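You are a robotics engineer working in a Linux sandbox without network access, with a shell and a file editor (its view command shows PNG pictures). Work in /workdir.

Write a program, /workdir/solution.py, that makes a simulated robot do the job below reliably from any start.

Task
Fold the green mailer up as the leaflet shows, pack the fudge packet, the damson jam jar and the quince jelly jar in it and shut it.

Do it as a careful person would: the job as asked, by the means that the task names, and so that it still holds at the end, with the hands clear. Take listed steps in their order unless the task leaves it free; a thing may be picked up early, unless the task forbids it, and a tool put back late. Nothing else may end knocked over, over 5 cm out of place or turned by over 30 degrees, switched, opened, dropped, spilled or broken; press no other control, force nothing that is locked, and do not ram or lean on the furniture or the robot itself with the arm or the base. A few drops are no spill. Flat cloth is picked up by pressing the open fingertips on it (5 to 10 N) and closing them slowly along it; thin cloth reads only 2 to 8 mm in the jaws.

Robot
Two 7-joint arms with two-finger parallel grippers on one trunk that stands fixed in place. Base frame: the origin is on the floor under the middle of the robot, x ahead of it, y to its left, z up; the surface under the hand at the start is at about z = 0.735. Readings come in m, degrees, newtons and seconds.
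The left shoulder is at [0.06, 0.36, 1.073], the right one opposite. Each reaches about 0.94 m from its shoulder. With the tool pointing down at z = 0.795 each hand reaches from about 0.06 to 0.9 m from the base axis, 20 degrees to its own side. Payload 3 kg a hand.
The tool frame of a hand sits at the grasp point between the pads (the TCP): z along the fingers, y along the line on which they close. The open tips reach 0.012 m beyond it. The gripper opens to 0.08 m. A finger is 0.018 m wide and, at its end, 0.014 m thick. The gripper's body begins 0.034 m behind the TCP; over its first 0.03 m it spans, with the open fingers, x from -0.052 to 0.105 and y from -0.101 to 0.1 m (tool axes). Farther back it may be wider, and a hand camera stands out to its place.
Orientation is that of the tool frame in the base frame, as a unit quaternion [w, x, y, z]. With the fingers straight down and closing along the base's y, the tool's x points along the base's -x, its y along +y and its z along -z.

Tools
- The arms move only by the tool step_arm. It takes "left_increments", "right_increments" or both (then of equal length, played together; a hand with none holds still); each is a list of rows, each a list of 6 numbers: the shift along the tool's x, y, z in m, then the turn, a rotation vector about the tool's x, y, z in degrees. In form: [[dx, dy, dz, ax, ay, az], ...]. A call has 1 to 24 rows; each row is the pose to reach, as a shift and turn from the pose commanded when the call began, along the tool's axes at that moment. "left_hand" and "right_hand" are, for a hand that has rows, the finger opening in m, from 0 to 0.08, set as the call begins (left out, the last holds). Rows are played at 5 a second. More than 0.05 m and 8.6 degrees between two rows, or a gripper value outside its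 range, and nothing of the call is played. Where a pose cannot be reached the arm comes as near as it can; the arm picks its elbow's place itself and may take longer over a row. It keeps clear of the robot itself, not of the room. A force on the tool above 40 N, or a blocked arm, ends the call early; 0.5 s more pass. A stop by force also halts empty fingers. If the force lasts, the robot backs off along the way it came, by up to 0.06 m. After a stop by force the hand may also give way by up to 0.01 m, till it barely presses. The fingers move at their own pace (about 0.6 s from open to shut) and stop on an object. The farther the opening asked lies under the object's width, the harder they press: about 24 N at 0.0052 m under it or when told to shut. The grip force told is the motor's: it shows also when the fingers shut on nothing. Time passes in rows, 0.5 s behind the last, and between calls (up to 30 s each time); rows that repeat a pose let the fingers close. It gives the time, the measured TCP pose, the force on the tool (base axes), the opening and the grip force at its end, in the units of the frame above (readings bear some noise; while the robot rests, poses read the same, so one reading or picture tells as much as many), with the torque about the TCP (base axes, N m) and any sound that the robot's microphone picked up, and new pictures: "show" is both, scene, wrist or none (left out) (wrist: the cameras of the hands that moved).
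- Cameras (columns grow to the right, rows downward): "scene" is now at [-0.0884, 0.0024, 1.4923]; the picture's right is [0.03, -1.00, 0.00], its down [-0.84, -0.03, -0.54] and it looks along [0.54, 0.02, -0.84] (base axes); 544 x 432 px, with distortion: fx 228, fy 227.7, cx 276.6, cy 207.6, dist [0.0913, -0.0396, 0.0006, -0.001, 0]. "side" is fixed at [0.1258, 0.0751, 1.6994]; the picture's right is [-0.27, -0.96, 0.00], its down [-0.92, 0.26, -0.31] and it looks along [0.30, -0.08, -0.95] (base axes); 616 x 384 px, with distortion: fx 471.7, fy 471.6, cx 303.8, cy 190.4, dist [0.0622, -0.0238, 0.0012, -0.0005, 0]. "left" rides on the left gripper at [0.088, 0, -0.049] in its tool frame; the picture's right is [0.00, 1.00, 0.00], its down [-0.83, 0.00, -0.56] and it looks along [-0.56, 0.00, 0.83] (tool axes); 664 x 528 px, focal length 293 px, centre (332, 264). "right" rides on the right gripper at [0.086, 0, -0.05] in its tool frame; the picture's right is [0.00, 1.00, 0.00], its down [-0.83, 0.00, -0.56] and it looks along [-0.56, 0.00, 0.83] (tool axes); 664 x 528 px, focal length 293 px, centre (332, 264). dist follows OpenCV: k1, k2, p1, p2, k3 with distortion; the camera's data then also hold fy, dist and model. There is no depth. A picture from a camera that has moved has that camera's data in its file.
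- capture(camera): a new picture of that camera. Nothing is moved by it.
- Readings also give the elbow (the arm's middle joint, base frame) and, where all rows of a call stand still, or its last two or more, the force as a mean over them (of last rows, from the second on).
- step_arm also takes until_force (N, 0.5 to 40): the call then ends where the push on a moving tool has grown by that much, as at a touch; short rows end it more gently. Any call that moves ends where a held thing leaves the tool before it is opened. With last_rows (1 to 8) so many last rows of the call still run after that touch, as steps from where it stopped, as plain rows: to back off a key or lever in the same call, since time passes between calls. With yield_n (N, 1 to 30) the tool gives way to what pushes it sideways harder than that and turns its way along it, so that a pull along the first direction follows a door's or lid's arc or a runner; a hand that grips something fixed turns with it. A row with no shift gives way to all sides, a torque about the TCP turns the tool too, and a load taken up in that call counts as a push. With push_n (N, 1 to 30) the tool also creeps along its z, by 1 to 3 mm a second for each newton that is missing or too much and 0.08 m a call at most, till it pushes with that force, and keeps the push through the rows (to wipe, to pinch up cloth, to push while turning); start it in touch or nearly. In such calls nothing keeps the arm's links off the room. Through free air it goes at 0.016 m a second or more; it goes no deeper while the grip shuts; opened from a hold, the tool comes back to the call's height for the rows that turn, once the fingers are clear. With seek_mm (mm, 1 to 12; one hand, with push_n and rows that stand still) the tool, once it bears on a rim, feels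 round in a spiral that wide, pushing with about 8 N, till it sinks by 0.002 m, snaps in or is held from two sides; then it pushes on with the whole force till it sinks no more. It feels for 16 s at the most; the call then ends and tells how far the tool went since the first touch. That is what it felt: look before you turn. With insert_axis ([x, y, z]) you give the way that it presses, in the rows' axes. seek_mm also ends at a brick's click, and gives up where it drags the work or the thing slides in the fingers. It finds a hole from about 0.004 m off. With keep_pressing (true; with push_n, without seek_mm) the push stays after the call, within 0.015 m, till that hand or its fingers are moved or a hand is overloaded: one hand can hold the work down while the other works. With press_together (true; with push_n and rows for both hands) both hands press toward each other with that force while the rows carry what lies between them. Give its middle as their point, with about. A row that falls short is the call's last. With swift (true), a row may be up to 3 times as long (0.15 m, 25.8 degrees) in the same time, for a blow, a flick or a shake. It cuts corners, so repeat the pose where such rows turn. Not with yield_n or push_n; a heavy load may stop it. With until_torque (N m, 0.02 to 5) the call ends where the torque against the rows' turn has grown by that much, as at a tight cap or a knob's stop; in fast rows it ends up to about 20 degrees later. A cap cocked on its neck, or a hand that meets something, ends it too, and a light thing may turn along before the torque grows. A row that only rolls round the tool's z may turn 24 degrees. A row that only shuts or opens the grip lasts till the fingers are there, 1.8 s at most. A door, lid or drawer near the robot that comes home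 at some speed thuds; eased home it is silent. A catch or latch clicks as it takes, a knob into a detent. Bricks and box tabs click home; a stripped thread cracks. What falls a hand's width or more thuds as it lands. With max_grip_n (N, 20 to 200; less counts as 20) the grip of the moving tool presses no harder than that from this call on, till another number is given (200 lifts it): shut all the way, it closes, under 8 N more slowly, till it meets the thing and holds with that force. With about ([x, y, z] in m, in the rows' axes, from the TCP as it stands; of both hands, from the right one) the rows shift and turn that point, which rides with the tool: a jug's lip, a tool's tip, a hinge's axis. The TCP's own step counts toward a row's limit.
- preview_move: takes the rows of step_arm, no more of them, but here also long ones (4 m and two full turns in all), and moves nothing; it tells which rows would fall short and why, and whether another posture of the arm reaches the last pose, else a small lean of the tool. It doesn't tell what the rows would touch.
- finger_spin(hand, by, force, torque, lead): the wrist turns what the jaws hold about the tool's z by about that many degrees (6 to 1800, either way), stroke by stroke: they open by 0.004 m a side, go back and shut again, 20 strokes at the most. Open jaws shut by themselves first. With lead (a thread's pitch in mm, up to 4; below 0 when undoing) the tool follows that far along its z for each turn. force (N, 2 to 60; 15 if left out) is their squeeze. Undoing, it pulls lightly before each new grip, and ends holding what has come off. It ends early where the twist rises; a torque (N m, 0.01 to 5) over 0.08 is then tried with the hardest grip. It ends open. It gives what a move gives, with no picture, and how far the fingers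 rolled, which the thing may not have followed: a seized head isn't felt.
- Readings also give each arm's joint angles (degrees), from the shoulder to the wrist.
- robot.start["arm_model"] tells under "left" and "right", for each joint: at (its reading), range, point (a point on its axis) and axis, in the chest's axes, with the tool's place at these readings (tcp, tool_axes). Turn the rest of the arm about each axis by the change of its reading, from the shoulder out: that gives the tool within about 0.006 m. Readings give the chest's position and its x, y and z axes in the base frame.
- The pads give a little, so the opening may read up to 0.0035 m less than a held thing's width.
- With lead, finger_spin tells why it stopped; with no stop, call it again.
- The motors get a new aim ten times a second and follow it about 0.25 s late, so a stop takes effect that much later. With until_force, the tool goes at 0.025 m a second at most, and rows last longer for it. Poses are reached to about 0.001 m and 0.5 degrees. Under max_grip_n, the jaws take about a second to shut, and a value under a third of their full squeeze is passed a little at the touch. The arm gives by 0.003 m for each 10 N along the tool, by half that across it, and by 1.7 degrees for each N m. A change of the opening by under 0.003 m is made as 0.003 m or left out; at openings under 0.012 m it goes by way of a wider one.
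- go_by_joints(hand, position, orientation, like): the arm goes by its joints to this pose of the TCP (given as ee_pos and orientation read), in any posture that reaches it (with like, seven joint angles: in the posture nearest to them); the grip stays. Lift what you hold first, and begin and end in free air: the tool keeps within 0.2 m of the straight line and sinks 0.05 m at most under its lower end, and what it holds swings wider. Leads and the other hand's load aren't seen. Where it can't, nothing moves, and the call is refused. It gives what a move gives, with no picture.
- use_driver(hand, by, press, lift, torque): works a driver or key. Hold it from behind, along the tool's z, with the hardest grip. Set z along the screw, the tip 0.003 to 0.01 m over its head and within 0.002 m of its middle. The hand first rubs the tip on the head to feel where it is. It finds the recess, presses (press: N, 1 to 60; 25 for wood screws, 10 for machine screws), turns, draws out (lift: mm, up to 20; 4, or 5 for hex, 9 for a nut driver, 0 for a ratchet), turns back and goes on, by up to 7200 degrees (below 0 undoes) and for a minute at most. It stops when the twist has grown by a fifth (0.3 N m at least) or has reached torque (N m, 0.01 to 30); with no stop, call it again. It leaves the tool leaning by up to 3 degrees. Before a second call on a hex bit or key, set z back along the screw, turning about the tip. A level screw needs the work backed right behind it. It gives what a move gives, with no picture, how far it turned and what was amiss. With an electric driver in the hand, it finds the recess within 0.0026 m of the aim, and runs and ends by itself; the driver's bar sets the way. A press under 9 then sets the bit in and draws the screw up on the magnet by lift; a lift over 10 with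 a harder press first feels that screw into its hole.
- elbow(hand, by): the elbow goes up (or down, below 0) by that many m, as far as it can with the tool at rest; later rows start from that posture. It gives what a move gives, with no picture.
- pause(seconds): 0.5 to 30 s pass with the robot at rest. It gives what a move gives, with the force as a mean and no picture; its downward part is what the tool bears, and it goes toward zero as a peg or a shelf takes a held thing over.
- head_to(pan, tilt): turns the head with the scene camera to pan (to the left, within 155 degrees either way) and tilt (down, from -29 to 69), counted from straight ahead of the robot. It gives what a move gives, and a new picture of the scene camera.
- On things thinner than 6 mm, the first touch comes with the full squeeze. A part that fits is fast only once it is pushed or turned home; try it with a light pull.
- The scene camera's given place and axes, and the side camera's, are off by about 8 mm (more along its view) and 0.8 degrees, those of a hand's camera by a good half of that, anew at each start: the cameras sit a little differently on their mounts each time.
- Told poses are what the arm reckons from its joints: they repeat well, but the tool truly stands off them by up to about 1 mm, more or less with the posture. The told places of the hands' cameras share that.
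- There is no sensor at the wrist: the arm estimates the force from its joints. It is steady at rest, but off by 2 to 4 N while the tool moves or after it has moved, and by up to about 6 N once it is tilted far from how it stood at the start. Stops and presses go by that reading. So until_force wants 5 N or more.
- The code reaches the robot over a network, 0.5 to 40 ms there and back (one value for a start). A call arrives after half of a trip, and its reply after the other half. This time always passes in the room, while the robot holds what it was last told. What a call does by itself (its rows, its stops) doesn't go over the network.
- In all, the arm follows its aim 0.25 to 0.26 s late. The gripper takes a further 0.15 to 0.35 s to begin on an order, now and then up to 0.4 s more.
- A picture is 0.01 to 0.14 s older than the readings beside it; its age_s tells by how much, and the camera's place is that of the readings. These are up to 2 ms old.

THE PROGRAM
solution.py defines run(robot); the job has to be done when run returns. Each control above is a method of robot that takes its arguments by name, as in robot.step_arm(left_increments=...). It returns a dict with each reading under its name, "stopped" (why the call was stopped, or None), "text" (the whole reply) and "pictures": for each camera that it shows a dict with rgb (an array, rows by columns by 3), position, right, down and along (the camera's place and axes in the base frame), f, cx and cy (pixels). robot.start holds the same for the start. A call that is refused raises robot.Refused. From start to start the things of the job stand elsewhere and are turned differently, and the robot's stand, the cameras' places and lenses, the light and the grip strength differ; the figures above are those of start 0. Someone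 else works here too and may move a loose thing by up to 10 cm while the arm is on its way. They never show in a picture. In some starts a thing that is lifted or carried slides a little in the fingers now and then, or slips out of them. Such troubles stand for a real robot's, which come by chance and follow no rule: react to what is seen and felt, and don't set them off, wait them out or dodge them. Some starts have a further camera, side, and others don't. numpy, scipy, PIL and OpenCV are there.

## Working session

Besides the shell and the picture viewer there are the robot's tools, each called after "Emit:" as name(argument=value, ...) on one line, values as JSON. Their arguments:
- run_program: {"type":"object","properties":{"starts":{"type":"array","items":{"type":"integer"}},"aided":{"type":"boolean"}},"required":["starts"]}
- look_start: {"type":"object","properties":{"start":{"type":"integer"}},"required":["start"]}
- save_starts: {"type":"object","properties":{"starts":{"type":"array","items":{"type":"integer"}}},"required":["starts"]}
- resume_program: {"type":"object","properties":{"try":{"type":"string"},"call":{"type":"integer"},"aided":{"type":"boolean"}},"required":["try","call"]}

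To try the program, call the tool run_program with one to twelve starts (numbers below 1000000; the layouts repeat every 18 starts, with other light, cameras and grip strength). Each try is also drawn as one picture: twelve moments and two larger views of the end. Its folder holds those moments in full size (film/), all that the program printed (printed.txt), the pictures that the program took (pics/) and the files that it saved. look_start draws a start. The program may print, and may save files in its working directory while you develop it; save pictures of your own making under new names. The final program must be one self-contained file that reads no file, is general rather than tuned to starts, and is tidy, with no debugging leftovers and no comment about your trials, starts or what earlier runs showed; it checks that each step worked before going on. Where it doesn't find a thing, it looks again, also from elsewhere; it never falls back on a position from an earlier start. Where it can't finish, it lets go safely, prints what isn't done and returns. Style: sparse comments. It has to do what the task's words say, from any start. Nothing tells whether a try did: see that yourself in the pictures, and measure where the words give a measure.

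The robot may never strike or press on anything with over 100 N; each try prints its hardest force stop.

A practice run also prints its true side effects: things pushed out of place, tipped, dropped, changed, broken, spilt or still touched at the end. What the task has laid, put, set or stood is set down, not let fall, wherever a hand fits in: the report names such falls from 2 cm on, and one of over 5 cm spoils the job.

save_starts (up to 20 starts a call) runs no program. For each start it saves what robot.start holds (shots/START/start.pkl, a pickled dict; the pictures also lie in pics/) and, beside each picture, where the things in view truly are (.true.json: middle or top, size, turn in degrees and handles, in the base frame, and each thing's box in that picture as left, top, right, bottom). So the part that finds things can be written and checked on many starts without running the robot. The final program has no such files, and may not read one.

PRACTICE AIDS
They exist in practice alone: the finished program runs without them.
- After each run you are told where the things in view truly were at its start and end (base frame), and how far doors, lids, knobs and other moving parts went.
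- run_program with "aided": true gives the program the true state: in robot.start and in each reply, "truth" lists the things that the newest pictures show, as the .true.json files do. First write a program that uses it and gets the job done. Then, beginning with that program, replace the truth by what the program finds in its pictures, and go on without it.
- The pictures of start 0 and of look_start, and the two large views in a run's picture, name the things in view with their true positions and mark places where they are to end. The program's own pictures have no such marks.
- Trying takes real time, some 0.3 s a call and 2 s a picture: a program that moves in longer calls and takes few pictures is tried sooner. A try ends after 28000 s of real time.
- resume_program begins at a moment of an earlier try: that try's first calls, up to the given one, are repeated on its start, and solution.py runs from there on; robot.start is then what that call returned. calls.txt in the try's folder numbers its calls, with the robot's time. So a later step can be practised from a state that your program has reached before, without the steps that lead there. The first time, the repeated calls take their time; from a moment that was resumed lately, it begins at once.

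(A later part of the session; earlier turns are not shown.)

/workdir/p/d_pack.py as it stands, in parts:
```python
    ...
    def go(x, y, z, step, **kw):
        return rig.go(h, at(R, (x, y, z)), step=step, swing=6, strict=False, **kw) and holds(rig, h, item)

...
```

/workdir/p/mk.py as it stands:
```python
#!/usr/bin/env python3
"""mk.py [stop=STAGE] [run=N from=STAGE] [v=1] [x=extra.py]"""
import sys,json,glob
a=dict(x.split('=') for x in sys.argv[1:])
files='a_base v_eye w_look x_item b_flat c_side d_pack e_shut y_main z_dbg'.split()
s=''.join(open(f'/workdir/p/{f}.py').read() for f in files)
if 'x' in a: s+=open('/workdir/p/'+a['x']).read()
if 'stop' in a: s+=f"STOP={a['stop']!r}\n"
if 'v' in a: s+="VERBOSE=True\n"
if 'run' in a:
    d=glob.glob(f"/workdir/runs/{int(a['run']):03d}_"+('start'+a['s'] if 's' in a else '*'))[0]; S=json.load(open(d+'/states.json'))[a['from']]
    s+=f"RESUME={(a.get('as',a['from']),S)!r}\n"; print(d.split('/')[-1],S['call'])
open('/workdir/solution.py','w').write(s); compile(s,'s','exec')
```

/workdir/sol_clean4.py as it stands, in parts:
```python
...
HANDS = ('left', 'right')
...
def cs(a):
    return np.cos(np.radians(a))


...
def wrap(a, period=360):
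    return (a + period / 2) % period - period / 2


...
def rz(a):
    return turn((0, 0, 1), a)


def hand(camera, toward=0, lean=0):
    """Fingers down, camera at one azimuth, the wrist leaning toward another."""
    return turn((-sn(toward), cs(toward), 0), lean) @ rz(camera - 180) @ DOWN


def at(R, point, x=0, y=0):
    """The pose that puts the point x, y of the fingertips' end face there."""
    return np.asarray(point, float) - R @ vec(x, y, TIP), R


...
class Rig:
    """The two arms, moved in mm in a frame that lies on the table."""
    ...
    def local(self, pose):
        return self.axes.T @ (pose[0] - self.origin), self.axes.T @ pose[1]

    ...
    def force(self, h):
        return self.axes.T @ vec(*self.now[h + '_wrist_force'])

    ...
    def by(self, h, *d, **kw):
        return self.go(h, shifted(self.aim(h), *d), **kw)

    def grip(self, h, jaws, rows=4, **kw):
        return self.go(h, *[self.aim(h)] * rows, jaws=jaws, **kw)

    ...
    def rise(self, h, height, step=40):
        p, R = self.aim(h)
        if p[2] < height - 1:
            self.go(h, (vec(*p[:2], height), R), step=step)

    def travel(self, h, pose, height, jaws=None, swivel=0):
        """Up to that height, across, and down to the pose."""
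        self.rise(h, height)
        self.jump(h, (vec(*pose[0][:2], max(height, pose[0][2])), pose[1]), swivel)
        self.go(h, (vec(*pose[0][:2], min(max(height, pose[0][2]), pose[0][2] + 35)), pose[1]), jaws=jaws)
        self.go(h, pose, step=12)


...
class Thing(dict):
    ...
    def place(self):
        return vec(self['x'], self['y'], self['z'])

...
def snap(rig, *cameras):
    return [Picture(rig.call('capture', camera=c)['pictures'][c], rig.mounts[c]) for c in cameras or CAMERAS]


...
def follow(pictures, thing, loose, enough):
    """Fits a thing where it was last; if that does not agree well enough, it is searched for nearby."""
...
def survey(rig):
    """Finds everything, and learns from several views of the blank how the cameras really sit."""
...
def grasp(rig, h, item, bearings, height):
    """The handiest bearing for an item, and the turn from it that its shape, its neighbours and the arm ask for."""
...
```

```bash
cd /workdir/p; cat w_look.py; grep -n "def things" -A28 v_eye.py
```

```text
def snap(rig, *cameras):
    return [Picture(rig.call('capture', camera=c)['pictures'][c], rig.mounts[c]) for c in cameras or CAMERAS]


def rest(rig, *hands, height=150):
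    """Beside the work, with the hand's camera looking at it."""
    for h in hands:
        s = SIGN[h]
        rig.rise(h, height)
        rig.jump(h, rig.local(at(hand(-90 * s, 90 * s, 65), (*rig.site + (0, 240 * s), TABLE + 200))), 25)


def hunt(pictures, thing, loose, near=None):
    """Searches the table, or that many mm round the last place, and fits the best places of several headings."""
    step, period = (15, 360) if thing.solid is None else (7, thing.period)
    xs, ys = np.arange(200, 850, step), np.arange(-600, 620, step)
    if near:
        xs, ys = (thing[k] + np.arange(-near, near + 1, step) for k in 'xy')
    last, rough, fitted = dict(thing), [], [(0, dict(thing))]
    for first in range(0, period, 40):
        rough.append((search(pictures, thing, xs, ys, np.arange(first, min(first + 40, period), 8)), dict(thing)))
    for score, place in rough:
        if score > max(.3, *(r[0] - .1 for r in rough)):
            thing.update(place)
            fitted.append((fit(pictures, thing, loose), dict(thing)))
    quality, place = max(fitted, key=lambda f: f[0])
    thing.update(place if quality > .15 else last)
    return quality


def follow(pictures, thing, loose, enough):
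    """Fits a thing where it was last; if that does not agree well enough, it is searched for nearby."""
    last = dict(thing)
    quality = fit(pictures, thing, loose)
    if quality < enough:
        thing.update(last)
        quality = hunt(pictures, thing, loose, 140)
    return quality


def find(rig, item):
    """Looks for an item from the resting places, and then from nearer by."""
    rest(rig, *HANDS)
    pictures = snap(rig)
    for h, x in (None, 0), ('left', 380), ('right', 380), ('left', 560), ('right', 560):
        if h:
            rig.jump(h, rig.local((vec(x, 360 * SIGN[h], TABLE + 280), DOWN)))
            pictures += snap(rig, h, 'scene')
            rest(rig, h)
        if hunt(pictures, item, item.loose) > .3:
            return
    raise Trouble(f'the {item.name} was not found')


def expect(rig, **folds):
    """Sets the mailer's folds to the angles last given, and returns what may differ from them, and by how much."""
    rig.folds.update(folds)
    rig.box.update(dict.fromkeys(HINGES, 0), **rig.folds)
    return dict(x=15, y=15, yaw=8, **{k: 10 for k, a in rig.folds.items() if a not in (0, 90)})


def see(rig, *cameras, **folds):
    """Measures the mailer and works in its frame from then on."""
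    box, loose = rig.box, expect(rig, **folds)
    for _ in range(3):
        last, quality = dict(box), follow(snap(rig, *cameras), box, loose, .6)
        error(rig, f'see {quality:.2f}')  #D
        if quality > .6:
            return rig.frame(box['x'], box['y'], box['yaw'], box['back'] * box['tipped'])
        box.update(last)
    raise Trouble('the mailer does not look as it should')


def see_fallen(rig, *guesses):
    """Measures the mailer after it has slipped, starting from the guess that agrees best."""
    pictures, last, loose, found = snap(rig), dict(rig.box), expect(rig), []
    for guess in guesses:
        rig.box.update({**last, **rig.folds, **guess})
        found.append((follow(pictures, rig.box, loose, .75), dict(rig.box)))
    rig.box.update(max(found, key=lambda f: f[0])[1])
    print('fallen', [(round(q, 2), round(b['back'])) for q, b in found])  #D
    see(rig, front=rig.box['front'], back=rig.box['back'])


def check(rig, **least):
    for fold, angle in least.items():
        if rig.box[fold] < angle:
            raise Trouble(f'the fold "{fold}" stands at only {rig.box[fold]:.0f} degrees')


def bare(pictures, xy):
    """Whether some picture shows bare table at each of these places."""
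    points = np.insert(np.asarray(xy, float), 2, TABLE, axis=-1)
    return np.max([p.read('wood', p.project(points)[0]) for p in pictures], axis=0) > .5


def find_wall(rig):
    ys = np.arange(-720, -500, 5)
    table = bare(snap(rig, 'scene'), np.stack(np.meshgrid(np.arange(450, 751, 50), ys), -1)).sum(1) >= 3
    rig.wall = float(min([-510, *ys[table]]))
    print('wall', rig.wall)  #D


def choose_site(rig, pictures):
    """As far out as is handy, with room before the leaflet to turn the blank."""
    grid = np.stack(np.meshgrid(np.arange(580, 740, 8), np.arange(-200, 201, 8)), -1).reshape(-1, 2) + (0, MIDDLE)
    taken = grid[~bare(pictures, grid)]
    for thing in rig.box, *rig.items:
        for solid in thing.solids():
            hull = cv2.convexHull(np.float32(solid[:, :2]))
            taken = [p for p in taken if cv2.pointPolygonTest(hull, tuple(map(float, p)), True) < -18]
    rig.turning = min([480, *(x - np.sqrt(245 ** 2 - (y - MIDDLE) ** 2) for x, y in taken)])
    rig.site = vec(np.clip(rig.turning + 60, 440, 470), MIDDLE)
    rig.turning = max(rig.turning, 395.0)
    print('site', rig.turning, rig.site)  #D


def survey(rig):
    """Finds everything, and learns from several views of the blank how the cameras really sit."""
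    rig.call('head_to', pan=0, tilt=55)
    rest(rig, *HANDS)
    find_wall(rig)
    for _ in range(3):
        pictures = snap(rig, 'scene')
        for h in HANDS:
            for x, camera in (440, 180), (520, 0):
                rig.jump(h, rig.local((vec(x, 60 + 60 * SIGN[h], TABLE + 240), hand(camera))))
                pictures += snap(rig, h)
            rest(rig, h)
            pictures += snap(rig, h)
        if hunt(pictures, rig.box, dict(x=30, y=30, yaw=20)) > .15:
            quality = fit(pictures, rig.box, dict(x=30, y=30, yaw=20), rig.mounts.values(), (30, 24, 18, 12, 8, 5, 3, 2, 2))
            error(rig, f'survey {quality:.2f}')  #D
            if quality > .8:
                break
        for mount in rig.mounts.values():
            mount[:] = 0
    else:
        raise Trouble('the blank was not found')
    for item in rig.items:
        if hunt(pictures, item, item.loose) < .3:
            find(rig, item)
    choose_site(rig, pictures)
    return pictures
203:def things():
204-    jar = prism(circle(21.6, 16), 0, 40)
205-    return (Thing('green mailer', 'green', 'card'),
206-            Thing('fudge packet', 'fudge', 'packet', prism(oblong(-39, 39, -21, 21), 0, 19), 180),
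207-            Thing('damson jam jar', 'damson', 'jar', jar, 1),
208-            Thing('quince jelly jar', 'quince', 'jar', jar, 1))
```

```bash
cd /workdir/p; cat > xl.py <<'E'
def run(robot):
    rig=Rig(robot); survey(rig); item=rig.items[0]; h=HANDS[int(item['y'] < rig.box['y'])]
    R,a=grasp(rig,h,item,(hand(180, 0, 18), hand(180, 0, 33)),5)
    def pose(z,dy=0):
        Q=rz(a + wrap(item['yaw'] - a, 180)) @ R
        return rig.local(at(Q, item.place() + (0, 0, z)+dy*Q[:,1]))
    rig.travel(h,pose(105),105,80,25)
    for z in 60,28,28:
        q=follow(snap(rig,h),item,item.loose,.55); x=TH[item.name]
        _print(f"q{q:.2f} err {item['x']-1000*x['centre'][0]:.1f},{item['y']-1000*x['centre'][1]:.1f},{wrap(item['yaw']-x['yaw'],180):.1f}")
        rig.go(h,pose(z),step=25)
    ok=rig.go(h,pose(5),step=STEP,until_force=UF,strict=False); _print('free',ok,rig.now['time'])
    rig.go(h,pose(28),step=12); rig.go(h,pose(28,32),step=12)
    ok=rig.go(h,pose(5,32),step=STEP,until_force=UF,strict=False); _print('land',ok,rig.pose(h)[0][2].round(1),rig.force(h),rig.now['time'])
    rig.by(h,0,0,60)
E
cp xl.py xl1.py; echo "STEP,UF=1.5,6" >> xl1.py; cp xl.py xl2.py; echo "STEP,UF=3,7" >> xl2.py; ./mk.py x=xl1.py
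```

```text
(no output)
```

Emit:
run_program(starts=[112,113,114], aided=true)

```text
start 112: the program ran to its end; ended at 63 s after 31 calls; force stops 1, the hardest at 40 N; side effects: none; picture: runs/177_start112/film.png
truly, at the start (base frame, m): green mailer middle [0.458, 0.042, 0.736], turned 40.0 degrees; fudge packet middle [0.344, -0.242, 0.744], turned 117.0 degrees; green mailer inside top [0.455, 0.046, 0.738], turned 40.0 degrees; damson jam jar middle [0.414, 0.286, 0.755], turned -87.0 degrees; quince jelly jar middle [0.563, 0.285, 0.755], turned -8.0 degrees; green mailer right lid wing middle [0.435, 0.23, 0.736], turned to 0.0 degrees (shut 90.0, open 0.0); green mailer right back ear middle [0.491, 0.173, 0.736], turned to 0.0 degrees (shut 90.0, open 0.0); green mailer front wall middle [0.509, -0.019, 0.736], turned to 0.0 degrees (shut 90.0, open 0.0); green mailer right front ear middle [0.592, 0.051, 0.736], turned to -0.0 degrees (shut 90.0, open 0.0); green mailer right inner wall middle [0.605, 0.164, 0.736], turned to -0.0 degrees (shut 90.0, open 0.0); green mailer right wall top middle [0.579, 0.143, 0.736], turned to -0.0 degrees (shut 90.0, open 0.0); green mailer right outer wall middle [0.552, 0.121, 0.736], turned to -0.0 degrees (shut 90.0, open 0.0); leaflet middle [0.863, 0.07, 0.868], turned -96.0 degrees; green mailer lid middle [0.356, 0.165, 0.736], turned to -0.0 degrees (shut 90.0, open 0.0); green mailer left front ear middle [0.424, -0.088, 0.736], turned to -0.0 degrees (shut 90.0, open 0.0); green mailer back wall middle [0.406, 0.105, 0.736], turned to -0.0 degrees (shut 90.0, open 0.0)
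truly, at the end (base frame, m): green mailer middle [0.458, 0.042, 0.736], turned 40.0 degrees; fudge packet middle [0.344, -0.242, 0.744], turned 117.0 degrees; green mailer inside top [0.455, 0.046, 0.738], turned 40.0 degrees; damson jam jar middle [0.414, 0.286, 0.755], turned -87.0 degrees; quince jelly jar middle [0.563, 0.285, 0.755], turned -8.0 degrees; green mailer left front ear middle [0.424, -0.088, 0.736], turned to -0.0 degrees (shut 90.0, open 0.0); green mailer left inner wall middle [0.31, -0.079, 0.736], turned to -0.0 degrees (shut 90.0, open 0.0); green mailer left wall top middle [0.336, -0.058, 0.736], turned to -0.0 degrees (shut 90.0, open 0.0); green mailer left outer wall middle [0.363, -0.036, 0.736], turned to -0.0 degrees (shut 90.0, open 0.0); green mailer right lid wing middle [0.435, 0.23, 0.736], turned to 0.0 degrees (shut 90.0, open 0.0); green mailer right back ear middle [0.491, 0.173, 0.736], turned to 0.0 degrees (shut 90.0, open 0.0); green mailer front wall middle [0.509, -0.019, 0.736], turned to 0.0 degrees (shut 90.0, open 0.0); green mailer tuck flap middle [0.308, 0.223, 0.736], turned to -0.0 degrees (shut 90.0, open 0.0); green mailer lid middle [0.356, 0.165, 0.736], turned to -0.0 degrees (shut 90.0, open 0.0); green mailer right inner wall middle [0.605, 0.164, 0.736], turned to -0.0 degrees (shut 90.0, open 0.0); green mailer left back ear middle [0.324, 0.034, 0.736], turned to 0.0 degrees (shut 90.0, open 0.0)
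truly, parts that move: green mailer right lid wing turns from 90 (shut) to 0 (open) degrees: 0 at the start, 0 to 0 on the way, 0 at the end; green mailer right back ear turns from 90 (shut) to 0 (open) degrees: 0 at the start, 0 to 0 on the way, 0 at the end; green mailer front wall turns from 90 (shut) to 0 (open) degrees: 0 at the start, 0 to 0 on the way, 0 at the end; green mailer right front ear turns from 90 (shut) to 0 (open) degrees: -0 at the start, -0 to -0 on the way, -0 at the end; green mailer right inner wall turns from 90 (shut) to 0 (open) degrees: -0 at the start, -0 to -0 on the way, -0 at the end; green mailer right wall top turns from 90 (shut) to 0 (open) degrees: -0 at the start, -0 to -0 on the way, -0 at the end; green mailer right outer wall turns from 90 (shut) to 0 (open) degrees: -0 at the start, -0 to -0 on the way, -0 at the end; green mailer lid turns from 90 (shut) to 0 (open) degrees: -0 at the start, -0 to -0 on the way, -0 at the end
q0.88 err -0.9,-0.5,-0.6
q0.91 err -0.8,0.1,-0.6
q0.92 err -1.4,0.2,-0.5
free True 58.4
land False 33.5 [-1.3 -2.  -2. ] 62.2

start 113: the program ran to its end; ended at 64 s after 31 calls; force stops 0; side effects: none; picture: runs/177_start113/film.png
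truly, at the start (base frame, m): green mailer middle [0.445, 0.077, 0.736], turned 137.0 degrees; fudge packet middle [0.32, -0.264, 0.744], turned 107.0 degrees; green mailer inside top [0.443, 0.074, 0.738], turned 137.0 degrees; damson jam jar middle [0.309, 0.464, 0.755], turned 128.0 degrees; quince jelly jar middle [0.446, 0.378, 0.755], turned -121.0 degrees; leaflet middle [0.779, 0.13, 0.868], turned -84.0 degrees; green mailer left inner wall middle [0.585, -0.054, 0.736], turned to -0.0 degrees (shut 90.0, open 0.0); green mailer left wall top middle [0.56, -0.031, 0.736], turned to -0.0 degrees (shut 90.0, open 0.0); green mailer right front ear middle [0.42, 0.209, 0.736], turned to -0.0 degrees (shut 90.0, open 0.0); green mailer left front ear middle [0.579, 0.06, 0.736], turned to -0.0 degrees (shut 90.0, open 0.0); green mailer left outer wall middle [0.535, -0.007, 0.736], turned to -0.0 degrees (shut 90.0, open 0.0); green mailer front wall middle [0.5, 0.136, 0.736], turned to 0.0 degrees (shut 90.0, open 0.0); green mailer left back ear middle [0.471, -0.055, 0.736], turned to 0.0 degrees (shut 90.0, open 0.0); green mailer right wall top middle [0.331, 0.185, 0.736], turned to -0.0 degrees (shut 90.0, open 0.0); green mailer right outer wall middle [0.356, 0.161, 0.736], turned to -0.0 degrees (shut 90.0, open 0.0); green mailer right inner wall middle [0.306, 0.208, 0.736], turned to -0.0 degrees (shut 90.0, open 0.0)
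truly, at the end (base frame, m): green mailer middle [0.445, 0.077, 0.736], turned 137.0 degrees; fudge packet middle [0.32, -0.264, 0.744], turned 107.0 degrees; green mailer inside top [0.443, 0.074, 0.738], turned 137.0 degrees; damson jam jar middle [0.309, 0.464, 0.755], turned 128.0 degrees; quince jelly jar middle [0.446, 0.378, 0.755], turned -121.0 degrees; green mailer left lid wing middle [0.411, -0.109, 0.736], turned to 0.0 degrees (shut 90.0, open 0.0); green mailer tuck flap middle [0.285, -0.094, 0.736], turned to -0.0 degrees (shut 90.0, open 0.0); green mailer right front ear middle [0.42, 0.209, 0.736], turned to -0.0 degrees (shut 90.0, open 0.0); green mailer lid middle [0.336, -0.039, 0.736], turned to -0.0 degrees (shut 90.0, open 0.0); green mailer left back ear middle [0.471, -0.055, 0.736], turned to 0.0 degrees (shut 90.0, open 0.0); green mailer front wall middle [0.5, 0.136, 0.736], turned to 0.0 degrees (shut 90.0, open 0.0); green mailer right wall top middle [0.331, 0.185, 0.736], turned to -0.0 degrees (shut 90.0, open 0.0); green mailer right outer wall middle [0.356, 0.161, 0.736], turned to -0.0 degrees (shut 90.0, open 0.0); green mailer right inner wall middle [0.306, 0.208, 0.736], turned to -0.0 degrees (shut 90.0, open 0.0); green mailer back wall middle [0.39, 0.018, 0.736], turned to -0.0 degrees (shut 90.0, open 0.0); green mailer right lid wing middle [0.262, 0.032, 0.736], turned to 0.0 degrees (shut 90.0, open 0.0)
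truly, parts that move: green mailer left inner wall turns from 90 (shut) to 0 (open) degrees: -0 at the start, -0 to -0 on the way, -0 at the end; green mailer left wall top turns from 90 (shut) to 0 (open) degrees: -0 at the start, -0 to -0 on the way, -0 at the end; green mailer right front ear turns from 90 (shut) to 0 (open) degrees: -0 at the start, -0 to -0 on the way, -0 at the end; green mailer left front ear turns from 90 (shut) to 0 (open) degrees: -0 at the start, -0 to -0 on the way, -0 at the end; green mailer left outer wall turns from 90 (shut) to 0 (open) degrees: -0 at the start, -0 to -0 on the way, -0 at the end; green mailer front wall turns from 90 (shut) to 0 (open) degrees: 0 at the start, 0 to 0 on the way, 0 at the end; green mailer left back ear turns from 90 (shut) to 0 (open) degrees: 0 at the start, 0 to 0 on the way, 0 at the end; green mailer right wall top turns from 90 (shut) to 0 (open) degrees: -0 at the start, -0 to -0 on the way, -0 at the end
q0.91 err 0.6,0.3,-0.4
q0.93 err 1.1,0.3,-0.3
q0.95 err 1.2,-0.3,-0.1
free True 59.2
land False 33.7 [ 1.3  0.4 -0.2] 63.0

start 114: the program ran to its end; ended at 66 s after 31 calls; force stops 0; side effects: none; picture: runs/177_start114/film.png
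truly, at the start (base frame, m): green mailer middle [0.438, 0.028, 0.736], turned -96.0 degrees; fudge packet middle [0.539, -0.376, 0.744], turned 52.0 degrees; green mailer inside top [0.442, 0.028, 0.738], turned -96.0 degrees; damson jam jar middle [0.504, 0.373, 0.755], turned 26.0 degrees; quince jelly jar middle [0.562, 0.22, 0.755], turned -138.0 degrees; leaflet middle [0.855, -0.052, 0.868], turned -74.0 degrees; green mailer right lid wing middle [0.587, -0.089, 0.736], turned to 0.0 degrees (shut 90.0, open 0.0); green mailer tuck flap middle [0.672, 0.005, 0.736], turned to -0.0 degrees (shut 90.0, open 0.0); green mailer right back ear middle [0.506, -0.088, 0.736], turned to 0.0 degrees (shut 90.0, open 0.0); green mailer lid middle [0.597, 0.013, 0.736], turned to -0.0 degrees (shut 90.0, open 0.0); green mailer left inner wall middle [0.457, 0.218, 0.736], turned to -0.0 degrees (shut 90.0, open 0.0); green mailer left wall top middle [0.453, 0.185, 0.736], turned to -0.0 degrees (shut 90.0, open 0.0); green mailer back wall middle [0.519, 0.02, 0.736], turned to -0.0 degrees (shut 90.0, open 0.0); green mailer left back ear middle [0.527, 0.129, 0.736], turned to 0.0 degrees (shut 90.0, open 0.0); green mailer left lid wing middle [0.606, 0.115, 0.736], turned to 0.0 degrees (shut 90.0, open 0.0); green mailer right wall top middle [0.423, -0.129, 0.736], turned to -0.0 degrees (shut 90.0, open 0.0)
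truly, at the end (base frame, m): green mailer middle [0.438, 0.028, 0.736], turned -96.0 degrees; fudge packet middle [0.559, -0.329, 0.744], turned 52.0 degrees; green mailer inside top [0.442, 0.028, 0.738], turned -96.0 degrees; damson jam jar middle [0.504, 0.373, 0.755], turned 26.0 degrees; quince jelly jar middle [0.562, 0.22, 0.755], turned -138.0 degrees; green mailer right inner wall middle [0.42, -0.162, 0.736], turned to -0.0 degrees (shut 90.0, open 0.0); green mailer left inner wall middle [0.457, 0.218, 0.736], turned to -0.0 degrees (shut 90.0, open 0.0); green mailer right wall top middle [0.423, -0.129, 0.736], turned to -0.0 degrees (shut 90.0, open 0.0); green mailer left wall top middle [0.453, 0.185, 0.736], turned to -0.0 degrees (shut 90.0, open 0.0); green mailer right back ear middle [0.506, -0.088, 0.736], turned to 0.0 degrees (shut 90.0, open 0.0); green mailer right lid wing middle [0.587, -0.089, 0.736], turned to 0.0 degrees (shut 90.0, open 0.0); green mailer right outer wall middle [0.426, -0.094, 0.736], turned to -0.0 degrees (shut 90.0, open 0.0); green mailer left outer wall middle [0.45, 0.15, 0.736], turned to -0.0 degrees (shut 90.0, open 0.0); green mailer left back ear middle [0.527, 0.129, 0.736], turned to 0.0 degrees (shut 90.0, open 0.0); green mailer left front ear middle [0.37, 0.144, 0.736], turned to -0.0 degrees (shut 90.0, open 0.0); green mailer right front ear middle [0.349, -0.073, 0.736], turned to -0.0 degrees (shut 90.0, open 0.0)
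truly, parts that move: green mailer right lid wing turns from 90 (shut) to 0 (open) degrees: 0 at the start, 0 to 0 on the way, 0 at the end; green mailer tuck flap turns from 90 (shut) to 0 (open) degrees: -0 at the start, -0 to -0 on the way, -0 at the end; green mailer right back ear turns from 90 (shut) to 0 (open) degrees: 0 at the start, 0 to 0 on the way, 0 at the end; green mailer lid turns from 90 (shut) to 0 (open) degrees: -0 at the start, -0 to -0 on the way, -0 at the end; green mailer left inner wall turns from 90 (shut) to 0 (open) degrees: -0 at the start, -0 to -0 on the way, -0 at the end; green mailer left wall top turns from 90 (shut) to 0 (open) degrees: -0 at the start, -0 to -0 on the way, -0 at the end; green mailer back wall turns from 90 (shut) to 0 (open) degrees: -0 at the start, -0 to -0 on the way, -0 at the end; green mailer left back ear turns from 90 (shut) to 0 (open) degrees: 0 at the start, 0 to 0 on the way, 0 at the end
q0.88 err 0.1,-0.0,0.0
q0.90 err -9.4,-21.9,0.3
q0.92 err -1.4,-1.9,0.2
free True 60.6
land False 33.3 [-1.5  0.9 -0.9] 64.8
```

```bash
cd /workdir/p; ./mk.py x=xl2.py
```

```text
(no output)
```

Emit:
run_program(starts=[112,115], aided=true)

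```text
start 112: the program ran to its end; ended at 62 s after 31 calls; force stops 0; side effects: none; picture: runs/178_start112/film.png
truly, at the start (base frame, m): green mailer middle [0.458, 0.042, 0.736], turned 40.0 degrees; fudge packet middle [0.344, -0.242, 0.744], turned 117.0 degrees; green mailer inside top [0.455, 0.046, 0.738], turned 40.0 degrees; damson jam jar middle [0.414, 0.286, 0.755], turned -87.0 degrees; quince jelly jar middle [0.563, 0.285, 0.755], turned -8.0 degrees; green mailer right lid wing middle [0.435, 0.23, 0.736], turned to 0.0 degrees (shut 90.0, open 0.0); green mailer right back ear middle [0.491, 0.173, 0.736], turned to 0.0 degrees (shut 90.0, open 0.0); green mailer front wall middle [0.509, -0.019, 0.736], turned to 0.0 degrees (shut 90.0, open 0.0); green mailer right front ear middle [0.592, 0.051, 0.736], turned to -0.0 degrees (shut 90.0, open 0.0); green mailer right inner wall middle [0.605, 0.164, 0.736], turned to -0.0 degrees (shut 90.0, open 0.0); green mailer right wall top middle [0.579, 0.143, 0.736], turned to -0.0 degrees (shut 90.0, open 0.0); green mailer right outer wall middle [0.552, 0.121, 0.736], turned to -0.0 degrees (shut 90.0, open 0.0); leaflet middle [0.863, 0.07, 0.868], turned -96.0 degrees; green mailer lid middle [0.356, 0.165, 0.736], turned to -0.0 degrees (shut 90.0, open 0.0); green mailer left front ear middle [0.424, -0.088, 0.736], turned to -0.0 degrees (shut 90.0, open 0.0); green mailer back wall middle [0.406, 0.105, 0.736], turned to -0.0 degrees (shut 90.0, open 0.0)
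truly, at the end (base frame, m): green mailer middle [0.458, 0.042, 0.736], turned 40.0 degrees; fudge packet middle [0.343, -0.242, 0.744], turned 117.0 degrees; green mailer inside top [0.455, 0.046, 0.738], turned 40.0 degrees; damson jam jar middle [0.414, 0.286, 0.755], turned -87.0 degrees; quince jelly jar middle [0.563, 0.285, 0.755], turned -8.0 degrees; green mailer left front ear middle [0.424, -0.088, 0.736], turned to -0.0 degrees (shut 90.0, open 0.0); green mailer left inner wall middle [0.31, -0.079, 0.736], turned to -0.0 degrees (shut 90.0, open 0.0); green mailer left wall top middle [0.336, -0.058, 0.736], turned to -0.0 degrees (shut 90.0, open 0.0); green mailer left outer wall middle [0.363, -0.036, 0.736], turned to -0.0 degrees (shut 90.0, open 0.0); green mailer right lid wing middle [0.435, 0.23, 0.736], turned to 0.0 degrees (shut 90.0, open 0.0); green mailer right back ear middle [0.491, 0.173, 0.736], turned to 0.0 degrees (shut 90.0, open 0.0); green mailer front wall middle [0.509, -0.019, 0.736], turned to 0.0 degrees (shut 90.0, open 0.0); green mailer tuck flap middle [0.308, 0.223, 0.736], turned to -0.0 degrees (shut 90.0, open 0.0); green mailer lid middle [0.356, 0.165, 0.736], turned to -0.0 degrees (shut 90.0, open 0.0); green mailer right inner wall middle [0.605, 0.164, 0.736], turned to -0.0 degrees (shut 90.0, open 0.0); green mailer right wall top middle [0.579, 0.143, 0.736], turned to -0.0 degrees (shut 90.0, open 0.0)
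truly, parts that move: green mailer right lid wing turns from 90 (shut) to 0 (open) degrees: 0 at the start, 0 to 0 on the way, 0 at the end; green mailer right back ear turns from 90 (shut) to 0 (open) degrees: 0 at the start, 0 to 0 on the way, 0 at the end; green mailer front wall turns from 90 (shut) to 0 (open) degrees: 0 at the start, 0 to 0 on the way, 0 at the end; green mailer right front ear turns from 90 (shut) to 0 (open) degrees: -0 at the start, -0 to -0 on the way, -0 at the end; green mailer right inner wall turns from 90 (shut) to 0 (open) degrees: -0 at the start, -0 to -0 on the way, -0 at the end; green mailer right wall top turns from 90 (shut) to 0 (open) degrees: -0 at the start, -0 to -0 on the way, -0 at the end; green mailer right outer wall turns from 90 (shut) to 0 (open) degrees: -0 at the start, -0 to -0 on the way, -0 at the end; green mailer lid turns from 90 (shut) to 0 (open) degrees: -0 at the start, -0 to -0 on the way, -0 at the end
q0.88 err -1.2,-0.3,-0.3
q0.91 err -1.1,-0.1,-0.3
q0.92 err -1.1,-0.1,-0.2
free True 57.7
land False 32.3 [-1.3 -2.4  4.3] 61.0

start 115: the program ran to its end; ended at 67 s after 31 calls; force stops 0; side effects: none; picture: runs/178_start115/film.png
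truly, at the start (base frame, m): green mailer middle [0.478, 0.078, 0.736], turned -85.0 degrees; fudge packet middle [0.514, -0.33, 0.744], turned -1.0 degrees; green mailer inside top [0.482, 0.078, 0.738], turned -85.0 degrees; damson jam jar middle [0.39, 0.253, 0.755], turned -52.0 degrees; quince jelly jar middle [0.541, 0.462, 0.755], turned -59.0 degrees; green mailer right inner wall middle [0.494, -0.113, 0.736], turned to -0.0 degrees (shut 90.0, open 0.0); green mailer right wall top middle [0.491, -0.079, 0.736], turned to -0.0 degrees (shut 90.0, open 0.0); green mailer right outer wall middle [0.488, -0.044, 0.736], turned to -0.0 degrees (shut 90.0, open 0.0); green mailer right back ear middle [0.566, -0.024, 0.736], turned to 0.0 degrees (shut 90.0, open 0.0); green mailer left inner wall middle [0.463, 0.268, 0.736], turned to -0.0 degrees (shut 90.0, open 0.0); green mailer left wall top middle [0.466, 0.234, 0.736], turned to -0.0 degrees (shut 90.0, open 0.0); green mailer left outer wall middle [0.468, 0.2, 0.736], turned to -0.0 degrees (shut 90.0, open 0.0); green mailer right lid wing middle [0.645, -0.012, 0.736], turned to 0.0 degrees (shut 90.0, open 0.0); green mailer right front ear middle [0.408, -0.037, 0.736], turned to -0.0 degrees (shut 90.0, open 0.0); green mailer left back ear middle [0.548, 0.192, 0.736], turned to 0.0 degrees (shut 90.0, open 0.0); green mailer left front ear middle [0.391, 0.18, 0.736], turned to -0.0 degrees (shut 90.0, open 0.0)
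truly, at the end (base frame, m): green mailer middle [0.478, 0.078, 0.736], turned -85.0 degrees; fudge packet middle [0.514, -0.33, 0.744], turned -1.0 degrees; green mailer inside top [0.482, 0.078, 0.738], turned -85.0 degrees; damson jam jar middle [0.39, 0.253, 0.755], turned -52.0 degrees; quince jelly jar middle [0.541, 0.462, 0.755], turned -59.0 degrees; green mailer right inner wall middle [0.494, -0.113, 0.736], turned to -0.0 degrees (shut 90.0, open 0.0); green mailer left inner wall middle [0.463, 0.268, 0.736], turned to -0.0 degrees (shut 90.0, open 0.0); green mailer left wall top middle [0.466, 0.234, 0.736], turned to -0.0 degrees (shut 90.0, open 0.0); green mailer left outer wall middle [0.468, 0.2, 0.736], turned to -0.0 degrees (shut 90.0, open 0.0); green mailer right wall top middle [0.491, -0.079, 0.736], turned to -0.0 degrees (shut 90.0, open 0.0); green mailer left back ear middle [0.548, 0.192, 0.736], turned to 0.0 degrees (shut 90.0, open 0.0); green mailer left front ear middle [0.391, 0.18, 0.736], turned to -0.0 degrees (shut 90.0, open 0.0); green mailer right outer wall middle [0.488, -0.044, 0.736], turned to -0.0 degrees (shut 90.0, open 0.0); green mailer left lid wing middle [0.629, 0.192, 0.736], turned to 0.0 degrees (shut 90.0, open 0.0); green mailer right back ear middle [0.566, -0.024, 0.736], turned to 0.0 degrees (shut 90.0, open 0.0); green mailer right front ear middle [0.408, -0.037, 0.736], turned to -0.0 degrees (shut 90.0, open 0.0)
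truly, parts that move: green mailer right inner wall turns from 90 (shut) to 0 (open) degrees: -0 at the start, -0 to -0 on the way, -0 at the end; green mailer right wall top turns from 90 (shut) to 0 (open) degrees: -0 at the start, -0 to -0 on the way, -0 at the end; green mailer right outer wall turns from 90 (shut) to 0 (open) degrees: -0 at the start, -0 to -0 on the way, -0 at the end; green mailer right back ear turns from 90 (shut) to 0 (open) degrees: 0 at the start, 0 to 0 on the way, 0 at the end; green mailer left inner wall turns from 90 (shut) to 0 (open) degrees: -0 at the start, -0 to -0 on the way, -0 at the end; green mailer left wall top turns from 90 (shut) to 0 (open) degrees: -0 at the start, -0 to -0 on the way, -0 at the end; green mailer left outer wall turns from 90 (shut) to 0 (open) degrees: -0 at the start, -0 to -0 on the way, -0 at the end; green mailer right lid wing turns from 90 (shut) to 0 (open) degrees: 0 at the start, 0 to 0 on the way, 0 at the end
q0.88 err 2.5,0.5,0.0
q0.90 err 3.5,0.9,0.1
q0.92 err 3.4,0.9,-0.2
free True 62.2
land False 33.5 [-0.8  0.   3.7] 65.8
```

```bash
cd /workdir; cp sol_clean4.py solution.py
```

```text
(no output)
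```

```bash
cd /workdir/runs; cat 177_start112/log.txt; paste 177_start112/calls.txt 178_start112/calls.txt | tail -16; cat 177_start114/log.txt
```

```text
wall -580.0
17 survey 0.90 at 458,42,39 err -0.4,0.7,-0.4  
site 480 [470.  10.]
  MSG 30 stopped in row 7 (right hand): the force on the tool passed its limit at 40 N (the readings are from after the stop); the commanded pose is now the measured one
  l p=[470 311 205] F=[ 4 0 -1] o=80 q=[-39  5 22 144 62 75 32]
  r p=[ 372 -231  34] F=[-1 -2 -2] o=80 q=[ -2 16 24 158 53 15 32]
16 31.3 s go_by_joints	16 31.4 s go_by_joints
17 31.3 s capture	17 31.4 s capture
18 50.6 s go_by_joints	18 51.5 s go_by_joints
19 51.3 s step_arm	19 52.2 s step_arm
20 52.0 s step_arm	20 52.9 s step_arm
21 52.0 s capture	21 52.9 s capture
22 53.0 s step_arm	22 53.9 s step_arm
23 53.0 s capture	23 53.9 s capture
24 53.9 s step_arm	24 54.8 s step_arm
25 53.9 s capture	25 54.8 s capture
26 54.7 s step_arm	26 55.6 s step_arm
27 58.4 s step_arm	27 57.7 s step_arm
28 59.3 s step_arm	28 58.6 s step_arm
29 60.4 s step_arm	29 59.7 s step_arm
30 62.2 s step_arm	30 61.0 s step_arm
31 63.1 s step_arm	31 61.9 s step_arm
wall -640.0
17 survey 0.93 at 438,28,-96 err 0.1,0.8,0.2  
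site 480 [470.  10.]
```

```bash
cd /workdir/p; cp xl.py xl3.py; echo "STEP,UF=8,9" >> xl3.py; sed -i 's/    rig.go(h,pose(28),step=12); rig.go(h,pose(28,32),step=12)/    rig.go(h,pose(60),step=12); rig.go(h,pose(60,32),step=12)/' xl3.py; ./mk.py x=xl3.py
```

```text
(no output)
```

Emit:
run_program(starts=[112,113,115], aided=true)

```text
start 112: the program ran to its end; ended at 65 s after 31 calls; force stops 1, the hardest at 44 N; side effects: none; picture: runs/179_start112/film.png
truly, at the start (base frame, m): green mailer middle [0.458, 0.042, 0.736], turned 40.0 degrees; fudge packet middle [0.344, -0.242, 0.744], turned 117.0 degrees; green mailer inside top [0.455, 0.046, 0.738], turned 40.0 degrees; damson jam jar middle [0.414, 0.286, 0.755], turned -87.0 degrees; quince jelly jar middle [0.563, 0.285, 0.755], turned -8.0 degrees; green mailer right lid wing middle [0.435, 0.23, 0.736], turned to 0.0 degrees (shut 90.0, open 0.0); green mailer right back ear middle [0.491, 0.173, 0.736], turned to 0.0 degrees (shut 90.0, open 0.0); green mailer front wall middle [0.509, -0.019, 0.736], turned to 0.0 degrees (shut 90.0, open 0.0); green mailer right front ear middle [0.592, 0.051, 0.736], turned to -0.0 degrees (shut 90.0, open 0.0); green mailer right inner wall middle [0.605, 0.164, 0.736], turned to -0.0 degrees (shut 90.0, open 0.0); green mailer right wall top middle [0.579, 0.143, 0.736], turned to -0.0 degrees (shut 90.0, open 0.0); green mailer right outer wall middle [0.552, 0.121, 0.736], turned to -0.0 degrees (shut 90.0, open 0.0); leaflet middle [0.863, 0.07, 0.868], turned -96.0 degrees; green mailer lid middle [0.356, 0.165, 0.736], turned to -0.0 degrees (shut 90.0, open 0.0); green mailer left front ear middle [0.424, -0.088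, 0.736], turned to -0.0 degrees (shut 90.0, open 0.0); green mailer back wall middle [0.406, 0.105, 0.736], turned to -0.0 degrees (shut 90.0, open 0.0)
truly, at the end (base frame, m): green mailer middle [0.458, 0.042, 0.736], turned 40.0 degrees; fudge packet middle [0.343, -0.242, 0.744], turned 117.0 degrees; green mailer inside top [0.455, 0.046, 0.738], turned 40.0 degrees; damson jam jar middle [0.414, 0.286, 0.755], turned -87.0 degrees; quince jelly jar middle [0.563, 0.285, 0.755], turned -8.0 degrees; green mailer left front ear middle [0.424, -0.088, 0.736], turned to -0.0 degrees (shut 90.0, open 0.0); green mailer left inner wall middle [0.31, -0.079, 0.736], turned to -0.0 degrees (shut 90.0, open 0.0); green mailer left wall top middle [0.336, -0.058, 0.736], turned to -0.0 degrees (shut 90.0, open 0.0); green mailer left outer wall middle [0.363, -0.036, 0.736], turned to -0.0 degrees (shut 90.0, open 0.0); green mailer right lid wing middle [0.435, 0.23, 0.736], turned to 0.0 degrees (shut 90.0, open 0.0); green mailer right back ear middle [0.491, 0.173, 0.736], turned to 0.0 degrees (shut 90.0, open 0.0); green mailer front wall middle [0.509, -0.019, 0.736], turned to 0.0 degrees (shut 90.0, open 0.0); green mailer tuck flap middle [0.308, 0.223, 0.736], turned to -0.0 degrees (shut 90.0, open 0.0); green mailer lid middle [0.356, 0.165, 0.736], turned to -0.0 degrees (shut 90.0, open 0.0); green mailer right inner wall middle [0.605, 0.164, 0.736], turned to -0.0 degrees (shut 90.0, open 0.0); green mailer right wall top middle [0.579, 0.143, 0.736], turned to -0.0 degrees (shut 90.0, open 0.0)
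truly, parts that move: green mailer right lid wing turns from 90 (shut) to 0 (open) degrees: 0 at the start, 0 to 0 on the way, 0 at the end; green mailer right back ear turns from 90 (shut) to 0 (open) degrees: 0 at the start, 0 to 0 on the way, 0 at the end; green mailer front wall turns from 90 (shut) to 0 (open) degrees: 0 at the start, 0 to 0 on the way, 0 at the end; green mailer right front ear turns from 90 (shut) to 0 (open) degrees: -0 at the start, -0 to -0 on the way, -0 at the end; green mailer right inner wall turns from 90 (shut) to 0 (open) degrees: -0 at the start, -0 to -0 on the way, -0 at the end; green mailer right wall top turns from 90 (shut) to 0 (open) degrees: -0 at the start, -0 to -0 on the way, -0 at the end; green mailer right outer wall turns from 90 (shut) to 0 (open) degrees: -0 at the start, -0 to -0 on the way, -0 at the end; green mailer lid turns from 90 (shut) to 0 (open) degrees: -0 at the start, -0 to -0 on the way, -0 at the end
q0.88 err -1.0,-0.5,-0.2
q0.91 err -0.9,-0.1,-0.3
q0.92 err -1.3,0.2,-0.5
free True 59.2
land False 32.4 [-1.  -1.6 -0.7] 64.2

start 113: the program ran to its end; ended at 67 s after 31 calls; force stops 1, the hardest at 40 N; side effects: none; picture: runs/179_start113/film.png
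truly, at the start (base frame, m): green mailer middle [0.445, 0.077, 0.736], turned 137.0 degrees; fudge packet middle [0.32, -0.264, 0.744], turned 107.0 degrees; green mailer inside top [0.443, 0.074, 0.738], turned 137.0 degrees; damson jam jar middle [0.309, 0.464, 0.755], turned 128.0 degrees; quince jelly jar middle [0.446, 0.378, 0.755], turned -121.0 degrees; leaflet middle [0.779, 0.13, 0.868], turned -84.0 degrees; green mailer left inner wall middle [0.585, -0.054, 0.736], turned to -0.0 degrees (shut 90.0, open 0.0); green mailer left wall top middle [0.56, -0.031, 0.736], turned to -0.0 degrees (shut 90.0, open 0.0); green mailer right front ear middle [0.42, 0.209, 0.736], turned to -0.0 degrees (shut 90.0, open 0.0); green mailer left front ear middle [0.579, 0.06, 0.736], turned to -0.0 degrees (shut 90.0, open 0.0); green mailer left outer wall middle [0.535, -0.007, 0.736], turned to -0.0 degrees (shut 90.0, open 0.0); green mailer front wall middle [0.5, 0.136, 0.736], turned to 0.0 degrees (shut 90.0, open 0.0); green mailer left back ear middle [0.471, -0.055, 0.736], turned to 0.0 degrees (shut 90.0, open 0.0); green mailer right wall top middle [0.331, 0.185, 0.736], turned to -0.0 degrees (shut 90.0, open 0.0); green mailer right outer wall middle [0.356, 0.161, 0.736], turned to -0.0 degrees (shut 90.0, open 0.0); green mailer right inner wall middle [0.306, 0.208, 0.736], turned to -0.0 degrees (shut 90.0, open 0.0)
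truly, at the end (base frame, m): green mailer middle [0.445, 0.077, 0.736], turned 137.0 degrees; fudge packet middle [0.32, -0.264, 0.744], turned 107.0 degrees; green mailer inside top [0.443, 0.074, 0.738], turned 137.0 degrees; damson jam jar middle [0.309, 0.464, 0.755], turned 128.0 degrees; quince jelly jar middle [0.446, 0.378, 0.755], turned -121.0 degrees; green mailer left lid wing middle [0.411, -0.109, 0.736], turned to 0.0 degrees (shut 90.0, open 0.0); green mailer tuck flap middle [0.285, -0.094, 0.736], turned to -0.0 degrees (shut 90.0, open 0.0); green mailer right front ear middle [0.42, 0.209, 0.736], turned to -0.0 degrees (shut 90.0, open 0.0); green mailer lid middle [0.336, -0.039, 0.736], turned to -0.0 degrees (shut 90.0, open 0.0); green mailer left back ear middle [0.471, -0.055, 0.736], turned to 0.0 degrees (shut 90.0, open 0.0); green mailer front wall middle [0.5, 0.136, 0.736], turned to 0.0 degrees (shut 90.0, open 0.0); green mailer right wall top middle [0.331, 0.185, 0.736], turned to -0.0 degrees (shut 90.0, open 0.0); green mailer right outer wall middle [0.356, 0.161, 0.736], turned to -0.0 degrees (shut 90.0, open 0.0); green mailer right inner wall middle [0.306, 0.208, 0.736], turned to -0.0 degrees (shut 90.0, open 0.0); green mailer back wall middle [0.39, 0.018, 0.736], turned to -0.0 degrees (shut 90.0, open 0.0); green mailer right lid wing middle [0.262, 0.032, 0.736], turned to 0.0 degrees (shut 90.0, open 0.0)
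truly, parts that move: green mailer left inner wall turns from 90 (shut) to 0 (open) degrees: -0 at the start, -0 to -0 on the way, -0 at the end; green mailer left wall top turns from 90 (shut) to 0 (open) degrees: -0 at the start, -0 to -0 on the way, -0 at the end; green mailer right front ear turns from 90 (shut) to 0 (open) degrees: -0 at the start, -0 to -0 on the way, -0 at the end; green mailer left front ear turns from 90 (shut) to 0 (open) degrees: -0 at the start, -0 to -0 on the way, -0 at the end; green mailer left outer wall turns from 90 (shut) to 0 (open) degrees: -0 at the start, -0 to -0 on the way, -0 at the end; green mailer front wall turns from 90 (shut) to 0 (open) degrees: 0 at the start, 0 to 0 on the way, 0 at the end; green mailer left back ear turns from 90 (shut) to 0 (open) degrees: 0 at the start, 0 to 0 on the way, 0 at the end; green mailer right wall top turns from 90 (shut) to 0 (open) degrees: -0 at the start, -0 to -0 on the way, -0 at the end
q0.89 err 1.1,-0.1,-0.2
q0.93 err 1.6,-0.2,-0.2
q0.95 err 1.5,0.4,-0.2
free True 60.8
land False 33.9 [ 1.2  1.4 -0.3] 65.8

start 115: the program ran to its end; ended at 70 s after 31 calls; force stops 0; side effects: none; picture: runs/179_start115/film.png
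truly, at the start (base frame, m): green mailer middle [0.478, 0.078, 0.736], turned -85.0 degrees; fudge packet middle [0.514, -0.33, 0.744], turned -1.0 degrees; green mailer inside top [0.482, 0.078, 0.738], turned -85.0 degrees; damson jam jar middle [0.39, 0.253, 0.755], turned -52.0 degrees; quince jelly jar middle [0.541, 0.462, 0.755], turned -59.0 degrees; green mailer right inner wall middle [0.494, -0.113, 0.736], turned to -0.0 degrees (shut 90.0, open 0.0); green mailer right wall top middle [0.491, -0.079, 0.736], turned to -0.0 degrees (shut 90.0, open 0.0); green mailer right outer wall middle [0.488, -0.044, 0.736], turned to -0.0 degrees (shut 90.0, open 0.0); green mailer right back ear middle [0.566, -0.024, 0.736], turned to 0.0 degrees (shut 90.0, open 0.0); green mailer left inner wall middle [0.463, 0.268, 0.736], turned to -0.0 degrees (shut 90.0, open 0.0); green mailer left wall top middle [0.466, 0.234, 0.736], turned to -0.0 degrees (shut 90.0, open 0.0); green mailer left outer wall middle [0.468, 0.2, 0.736], turned to -0.0 degrees (shut 90.0, open 0.0); green mailer right lid wing middle [0.645, -0.012, 0.736], turned to 0.0 degrees (shut 90.0, open 0.0); green mailer right front ear middle [0.408, -0.037, 0.736], turned to -0.0 degrees (shut 90.0, open 0.0); green mailer left back ear middle [0.548, 0.192, 0.736], turned to 0.0 degrees (shut 90.0, open 0.0); green mailer left front ear middle [0.391, 0.18, 0.736], turned to -0.0 degrees (shut 90.0, open 0.0)
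truly, at the end (base frame, m): green mailer middle [0.478, 0.078, 0.736], turned -85.0 degrees; fudge packet middle [0.514, -0.33, 0.744], turned -1.0 degrees; green mailer inside top [0.482, 0.078, 0.738], turned -85.0 degrees; damson jam jar middle [0.39, 0.253, 0.755], turned -52.0 degrees; quince jelly jar middle [0.541, 0.462, 0.755], turned -59.0 degrees; green mailer right inner wall middle [0.494, -0.113, 0.736], turned to -0.0 degrees (shut 90.0, open 0.0); green mailer left inner wall middle [0.463, 0.268, 0.736], turned to -0.0 degrees (shut 90.0, open 0.0); green mailer left wall top middle [0.466, 0.234, 0.736], turned to -0.0 degrees (shut 90.0, open 0.0); green mailer left outer wall middle [0.468, 0.2, 0.736], turned to -0.0 degrees (shut 90.0, open 0.0); green mailer right wall top middle [0.491, -0.079, 0.736], turned to -0.0 degrees (shut 90.0, open 0.0); green mailer left back ear middle [0.548, 0.192, 0.736], turned to 0.0 degrees (shut 90.0, open 0.0); green mailer left front ear middle [0.391, 0.18, 0.736], turned to -0.0 degrees (shut 90.0, open 0.0); green mailer right outer wall middle [0.488, -0.044, 0.736], turned to -0.0 degrees (shut 90.0, open 0.0); green mailer left lid wing middle [0.629, 0.192, 0.736], turned to 0.0 degrees (shut 90.0, open 0.0); green mailer right back ear middle [0.566, -0.024, 0.736], turned to 0.0 degrees (shut 90.0, open 0.0); green mailer right front ear middle [0.408, -0.037, 0.736], turned to -0.0 degrees (shut 90.0, open 0.0)
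truly, parts that move: green mailer right inner wall turns from 90 (shut) to 0 (open) degrees: -0 at the start, -0 to -0 on the way, -0 at the end; green mailer right wall top turns from 90 (shut) to 0 (open) degrees: -0 at the start, -0 to -0 on the way, -0 at the end; green mailer right outer wall turns from 90 (shut) to 0 (open) degrees: -0 at the start, -0 to -0 on the way, -0 at the end; green mailer right back ear turns from 90 (shut) to 0 (open) degrees: 0 at the start, 0 to 0 on the way, 0 at the end; green mailer left inner wall turns from 90 (shut) to 0 (open) degrees: -0 at the start, -0 to -0 on the way, -0 at the end; green mailer left wall top turns from 90 (shut) to 0 (open) degrees: -0 at the start, -0 to -0 on the way, -0 at the end; green mailer left outer wall turns from 90 (shut) to 0 (open) degrees: -0 at the start, -0 to -0 on the way, -0 at the end; green mailer right lid wing turns from 90 (shut) to 0 (open) degrees: 0 at the start, 0 to 0 on the way, 0 at the end
q0.88 err 1.4,0.6,0.1
q0.91 err 2.1,1.0,0.1
q0.92 err 1.3,1.1,-0.0
free True 63.6
land False 33.6 [-0.5  0.1  1.2] 68.7
```

```bash
cd /workdir; cp sol_clean4.py solution.py; cat runs/179_*/log.txt | grep -v '^wall\|^site\|survey'
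```

```text
  MSG 30 stopped in row 7 (right hand): the force on the tool passed its limit at 44 N (the readings are from after the stop); the commanded pose is now the measured one
  l p=[470 311 206] F=[3 0 0] o=80 q=[-38  5 22 144 62 75 32]
  r p=[ 373 -233  32] F=[-1 -2 -1] o=80 q=[ -3 16 24 158 50 15 35]
  MSG 30 stopped in row 6 (right hand): the force on the tool passed its limit at 40 N (the readings are from after the stop); the commanded pose is now the measured one
  l p=[470 311 205] F=[3 0 5] o=80 q=[-37  5 21 144 62 75 32]
  r p=[ 354 -261  34] F=[1 1 0] o=80 q=[-13 15 23 159 67 29 17]
```

```bash
cd /workdir/p; cat > xl.py <<'E'
def run(robot):
    rig=Rig(robot); survey(rig); item=rig.items[0]; h=HANDS[int(item['y'] < rig.box['y'])]
    R,a=grasp(rig,h,item,[hand(0, 0, 20)],5)
    def pose(z,dx=0,dy=0):
        Q=rz(a + wrap(item['yaw'] - a, 180)) @ R
        return rig.local(at(Q, item.place() + (0, 0, z)+dy*Q[:,1]+dx*Q[:,0]*(1,1,0)/cs(20)))
    rig.travel(h,pose(105),105,80,25)
    for z in 60,60:
        follow(snap(rig,h),item,item.loose,.55); rig.go(h,pose(z),step=25)
    for dx,dy in (-41,22.6),(-41,-22.6),(-38,24):
        follow(snap(rig,h),item,item.loose,.55)
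        rig.go(h,pose(60,dx,dy),step=12)
        if STEP<8: rig.go(h,pose(28,dx,dy),step=12)
        ok=rig.go(h,pose(5,dx,dy),step=STEP,until_force=UF,strict=False); _print('land',ok,rig.pose(h)[0][2].round(1),rig.force(h))
        rig.grip(h,80); rig.rise(h,75); rig.go(h,pose(60))
E
cp xl.py xl1.py; echo "STEP,UF=1.5,6" >> xl1.py; cp xl.py xl2.py; echo "STEP,UF=8,9" >> xl2.py; ./mk.py x=xl2.py
```

```text
(no output)
```

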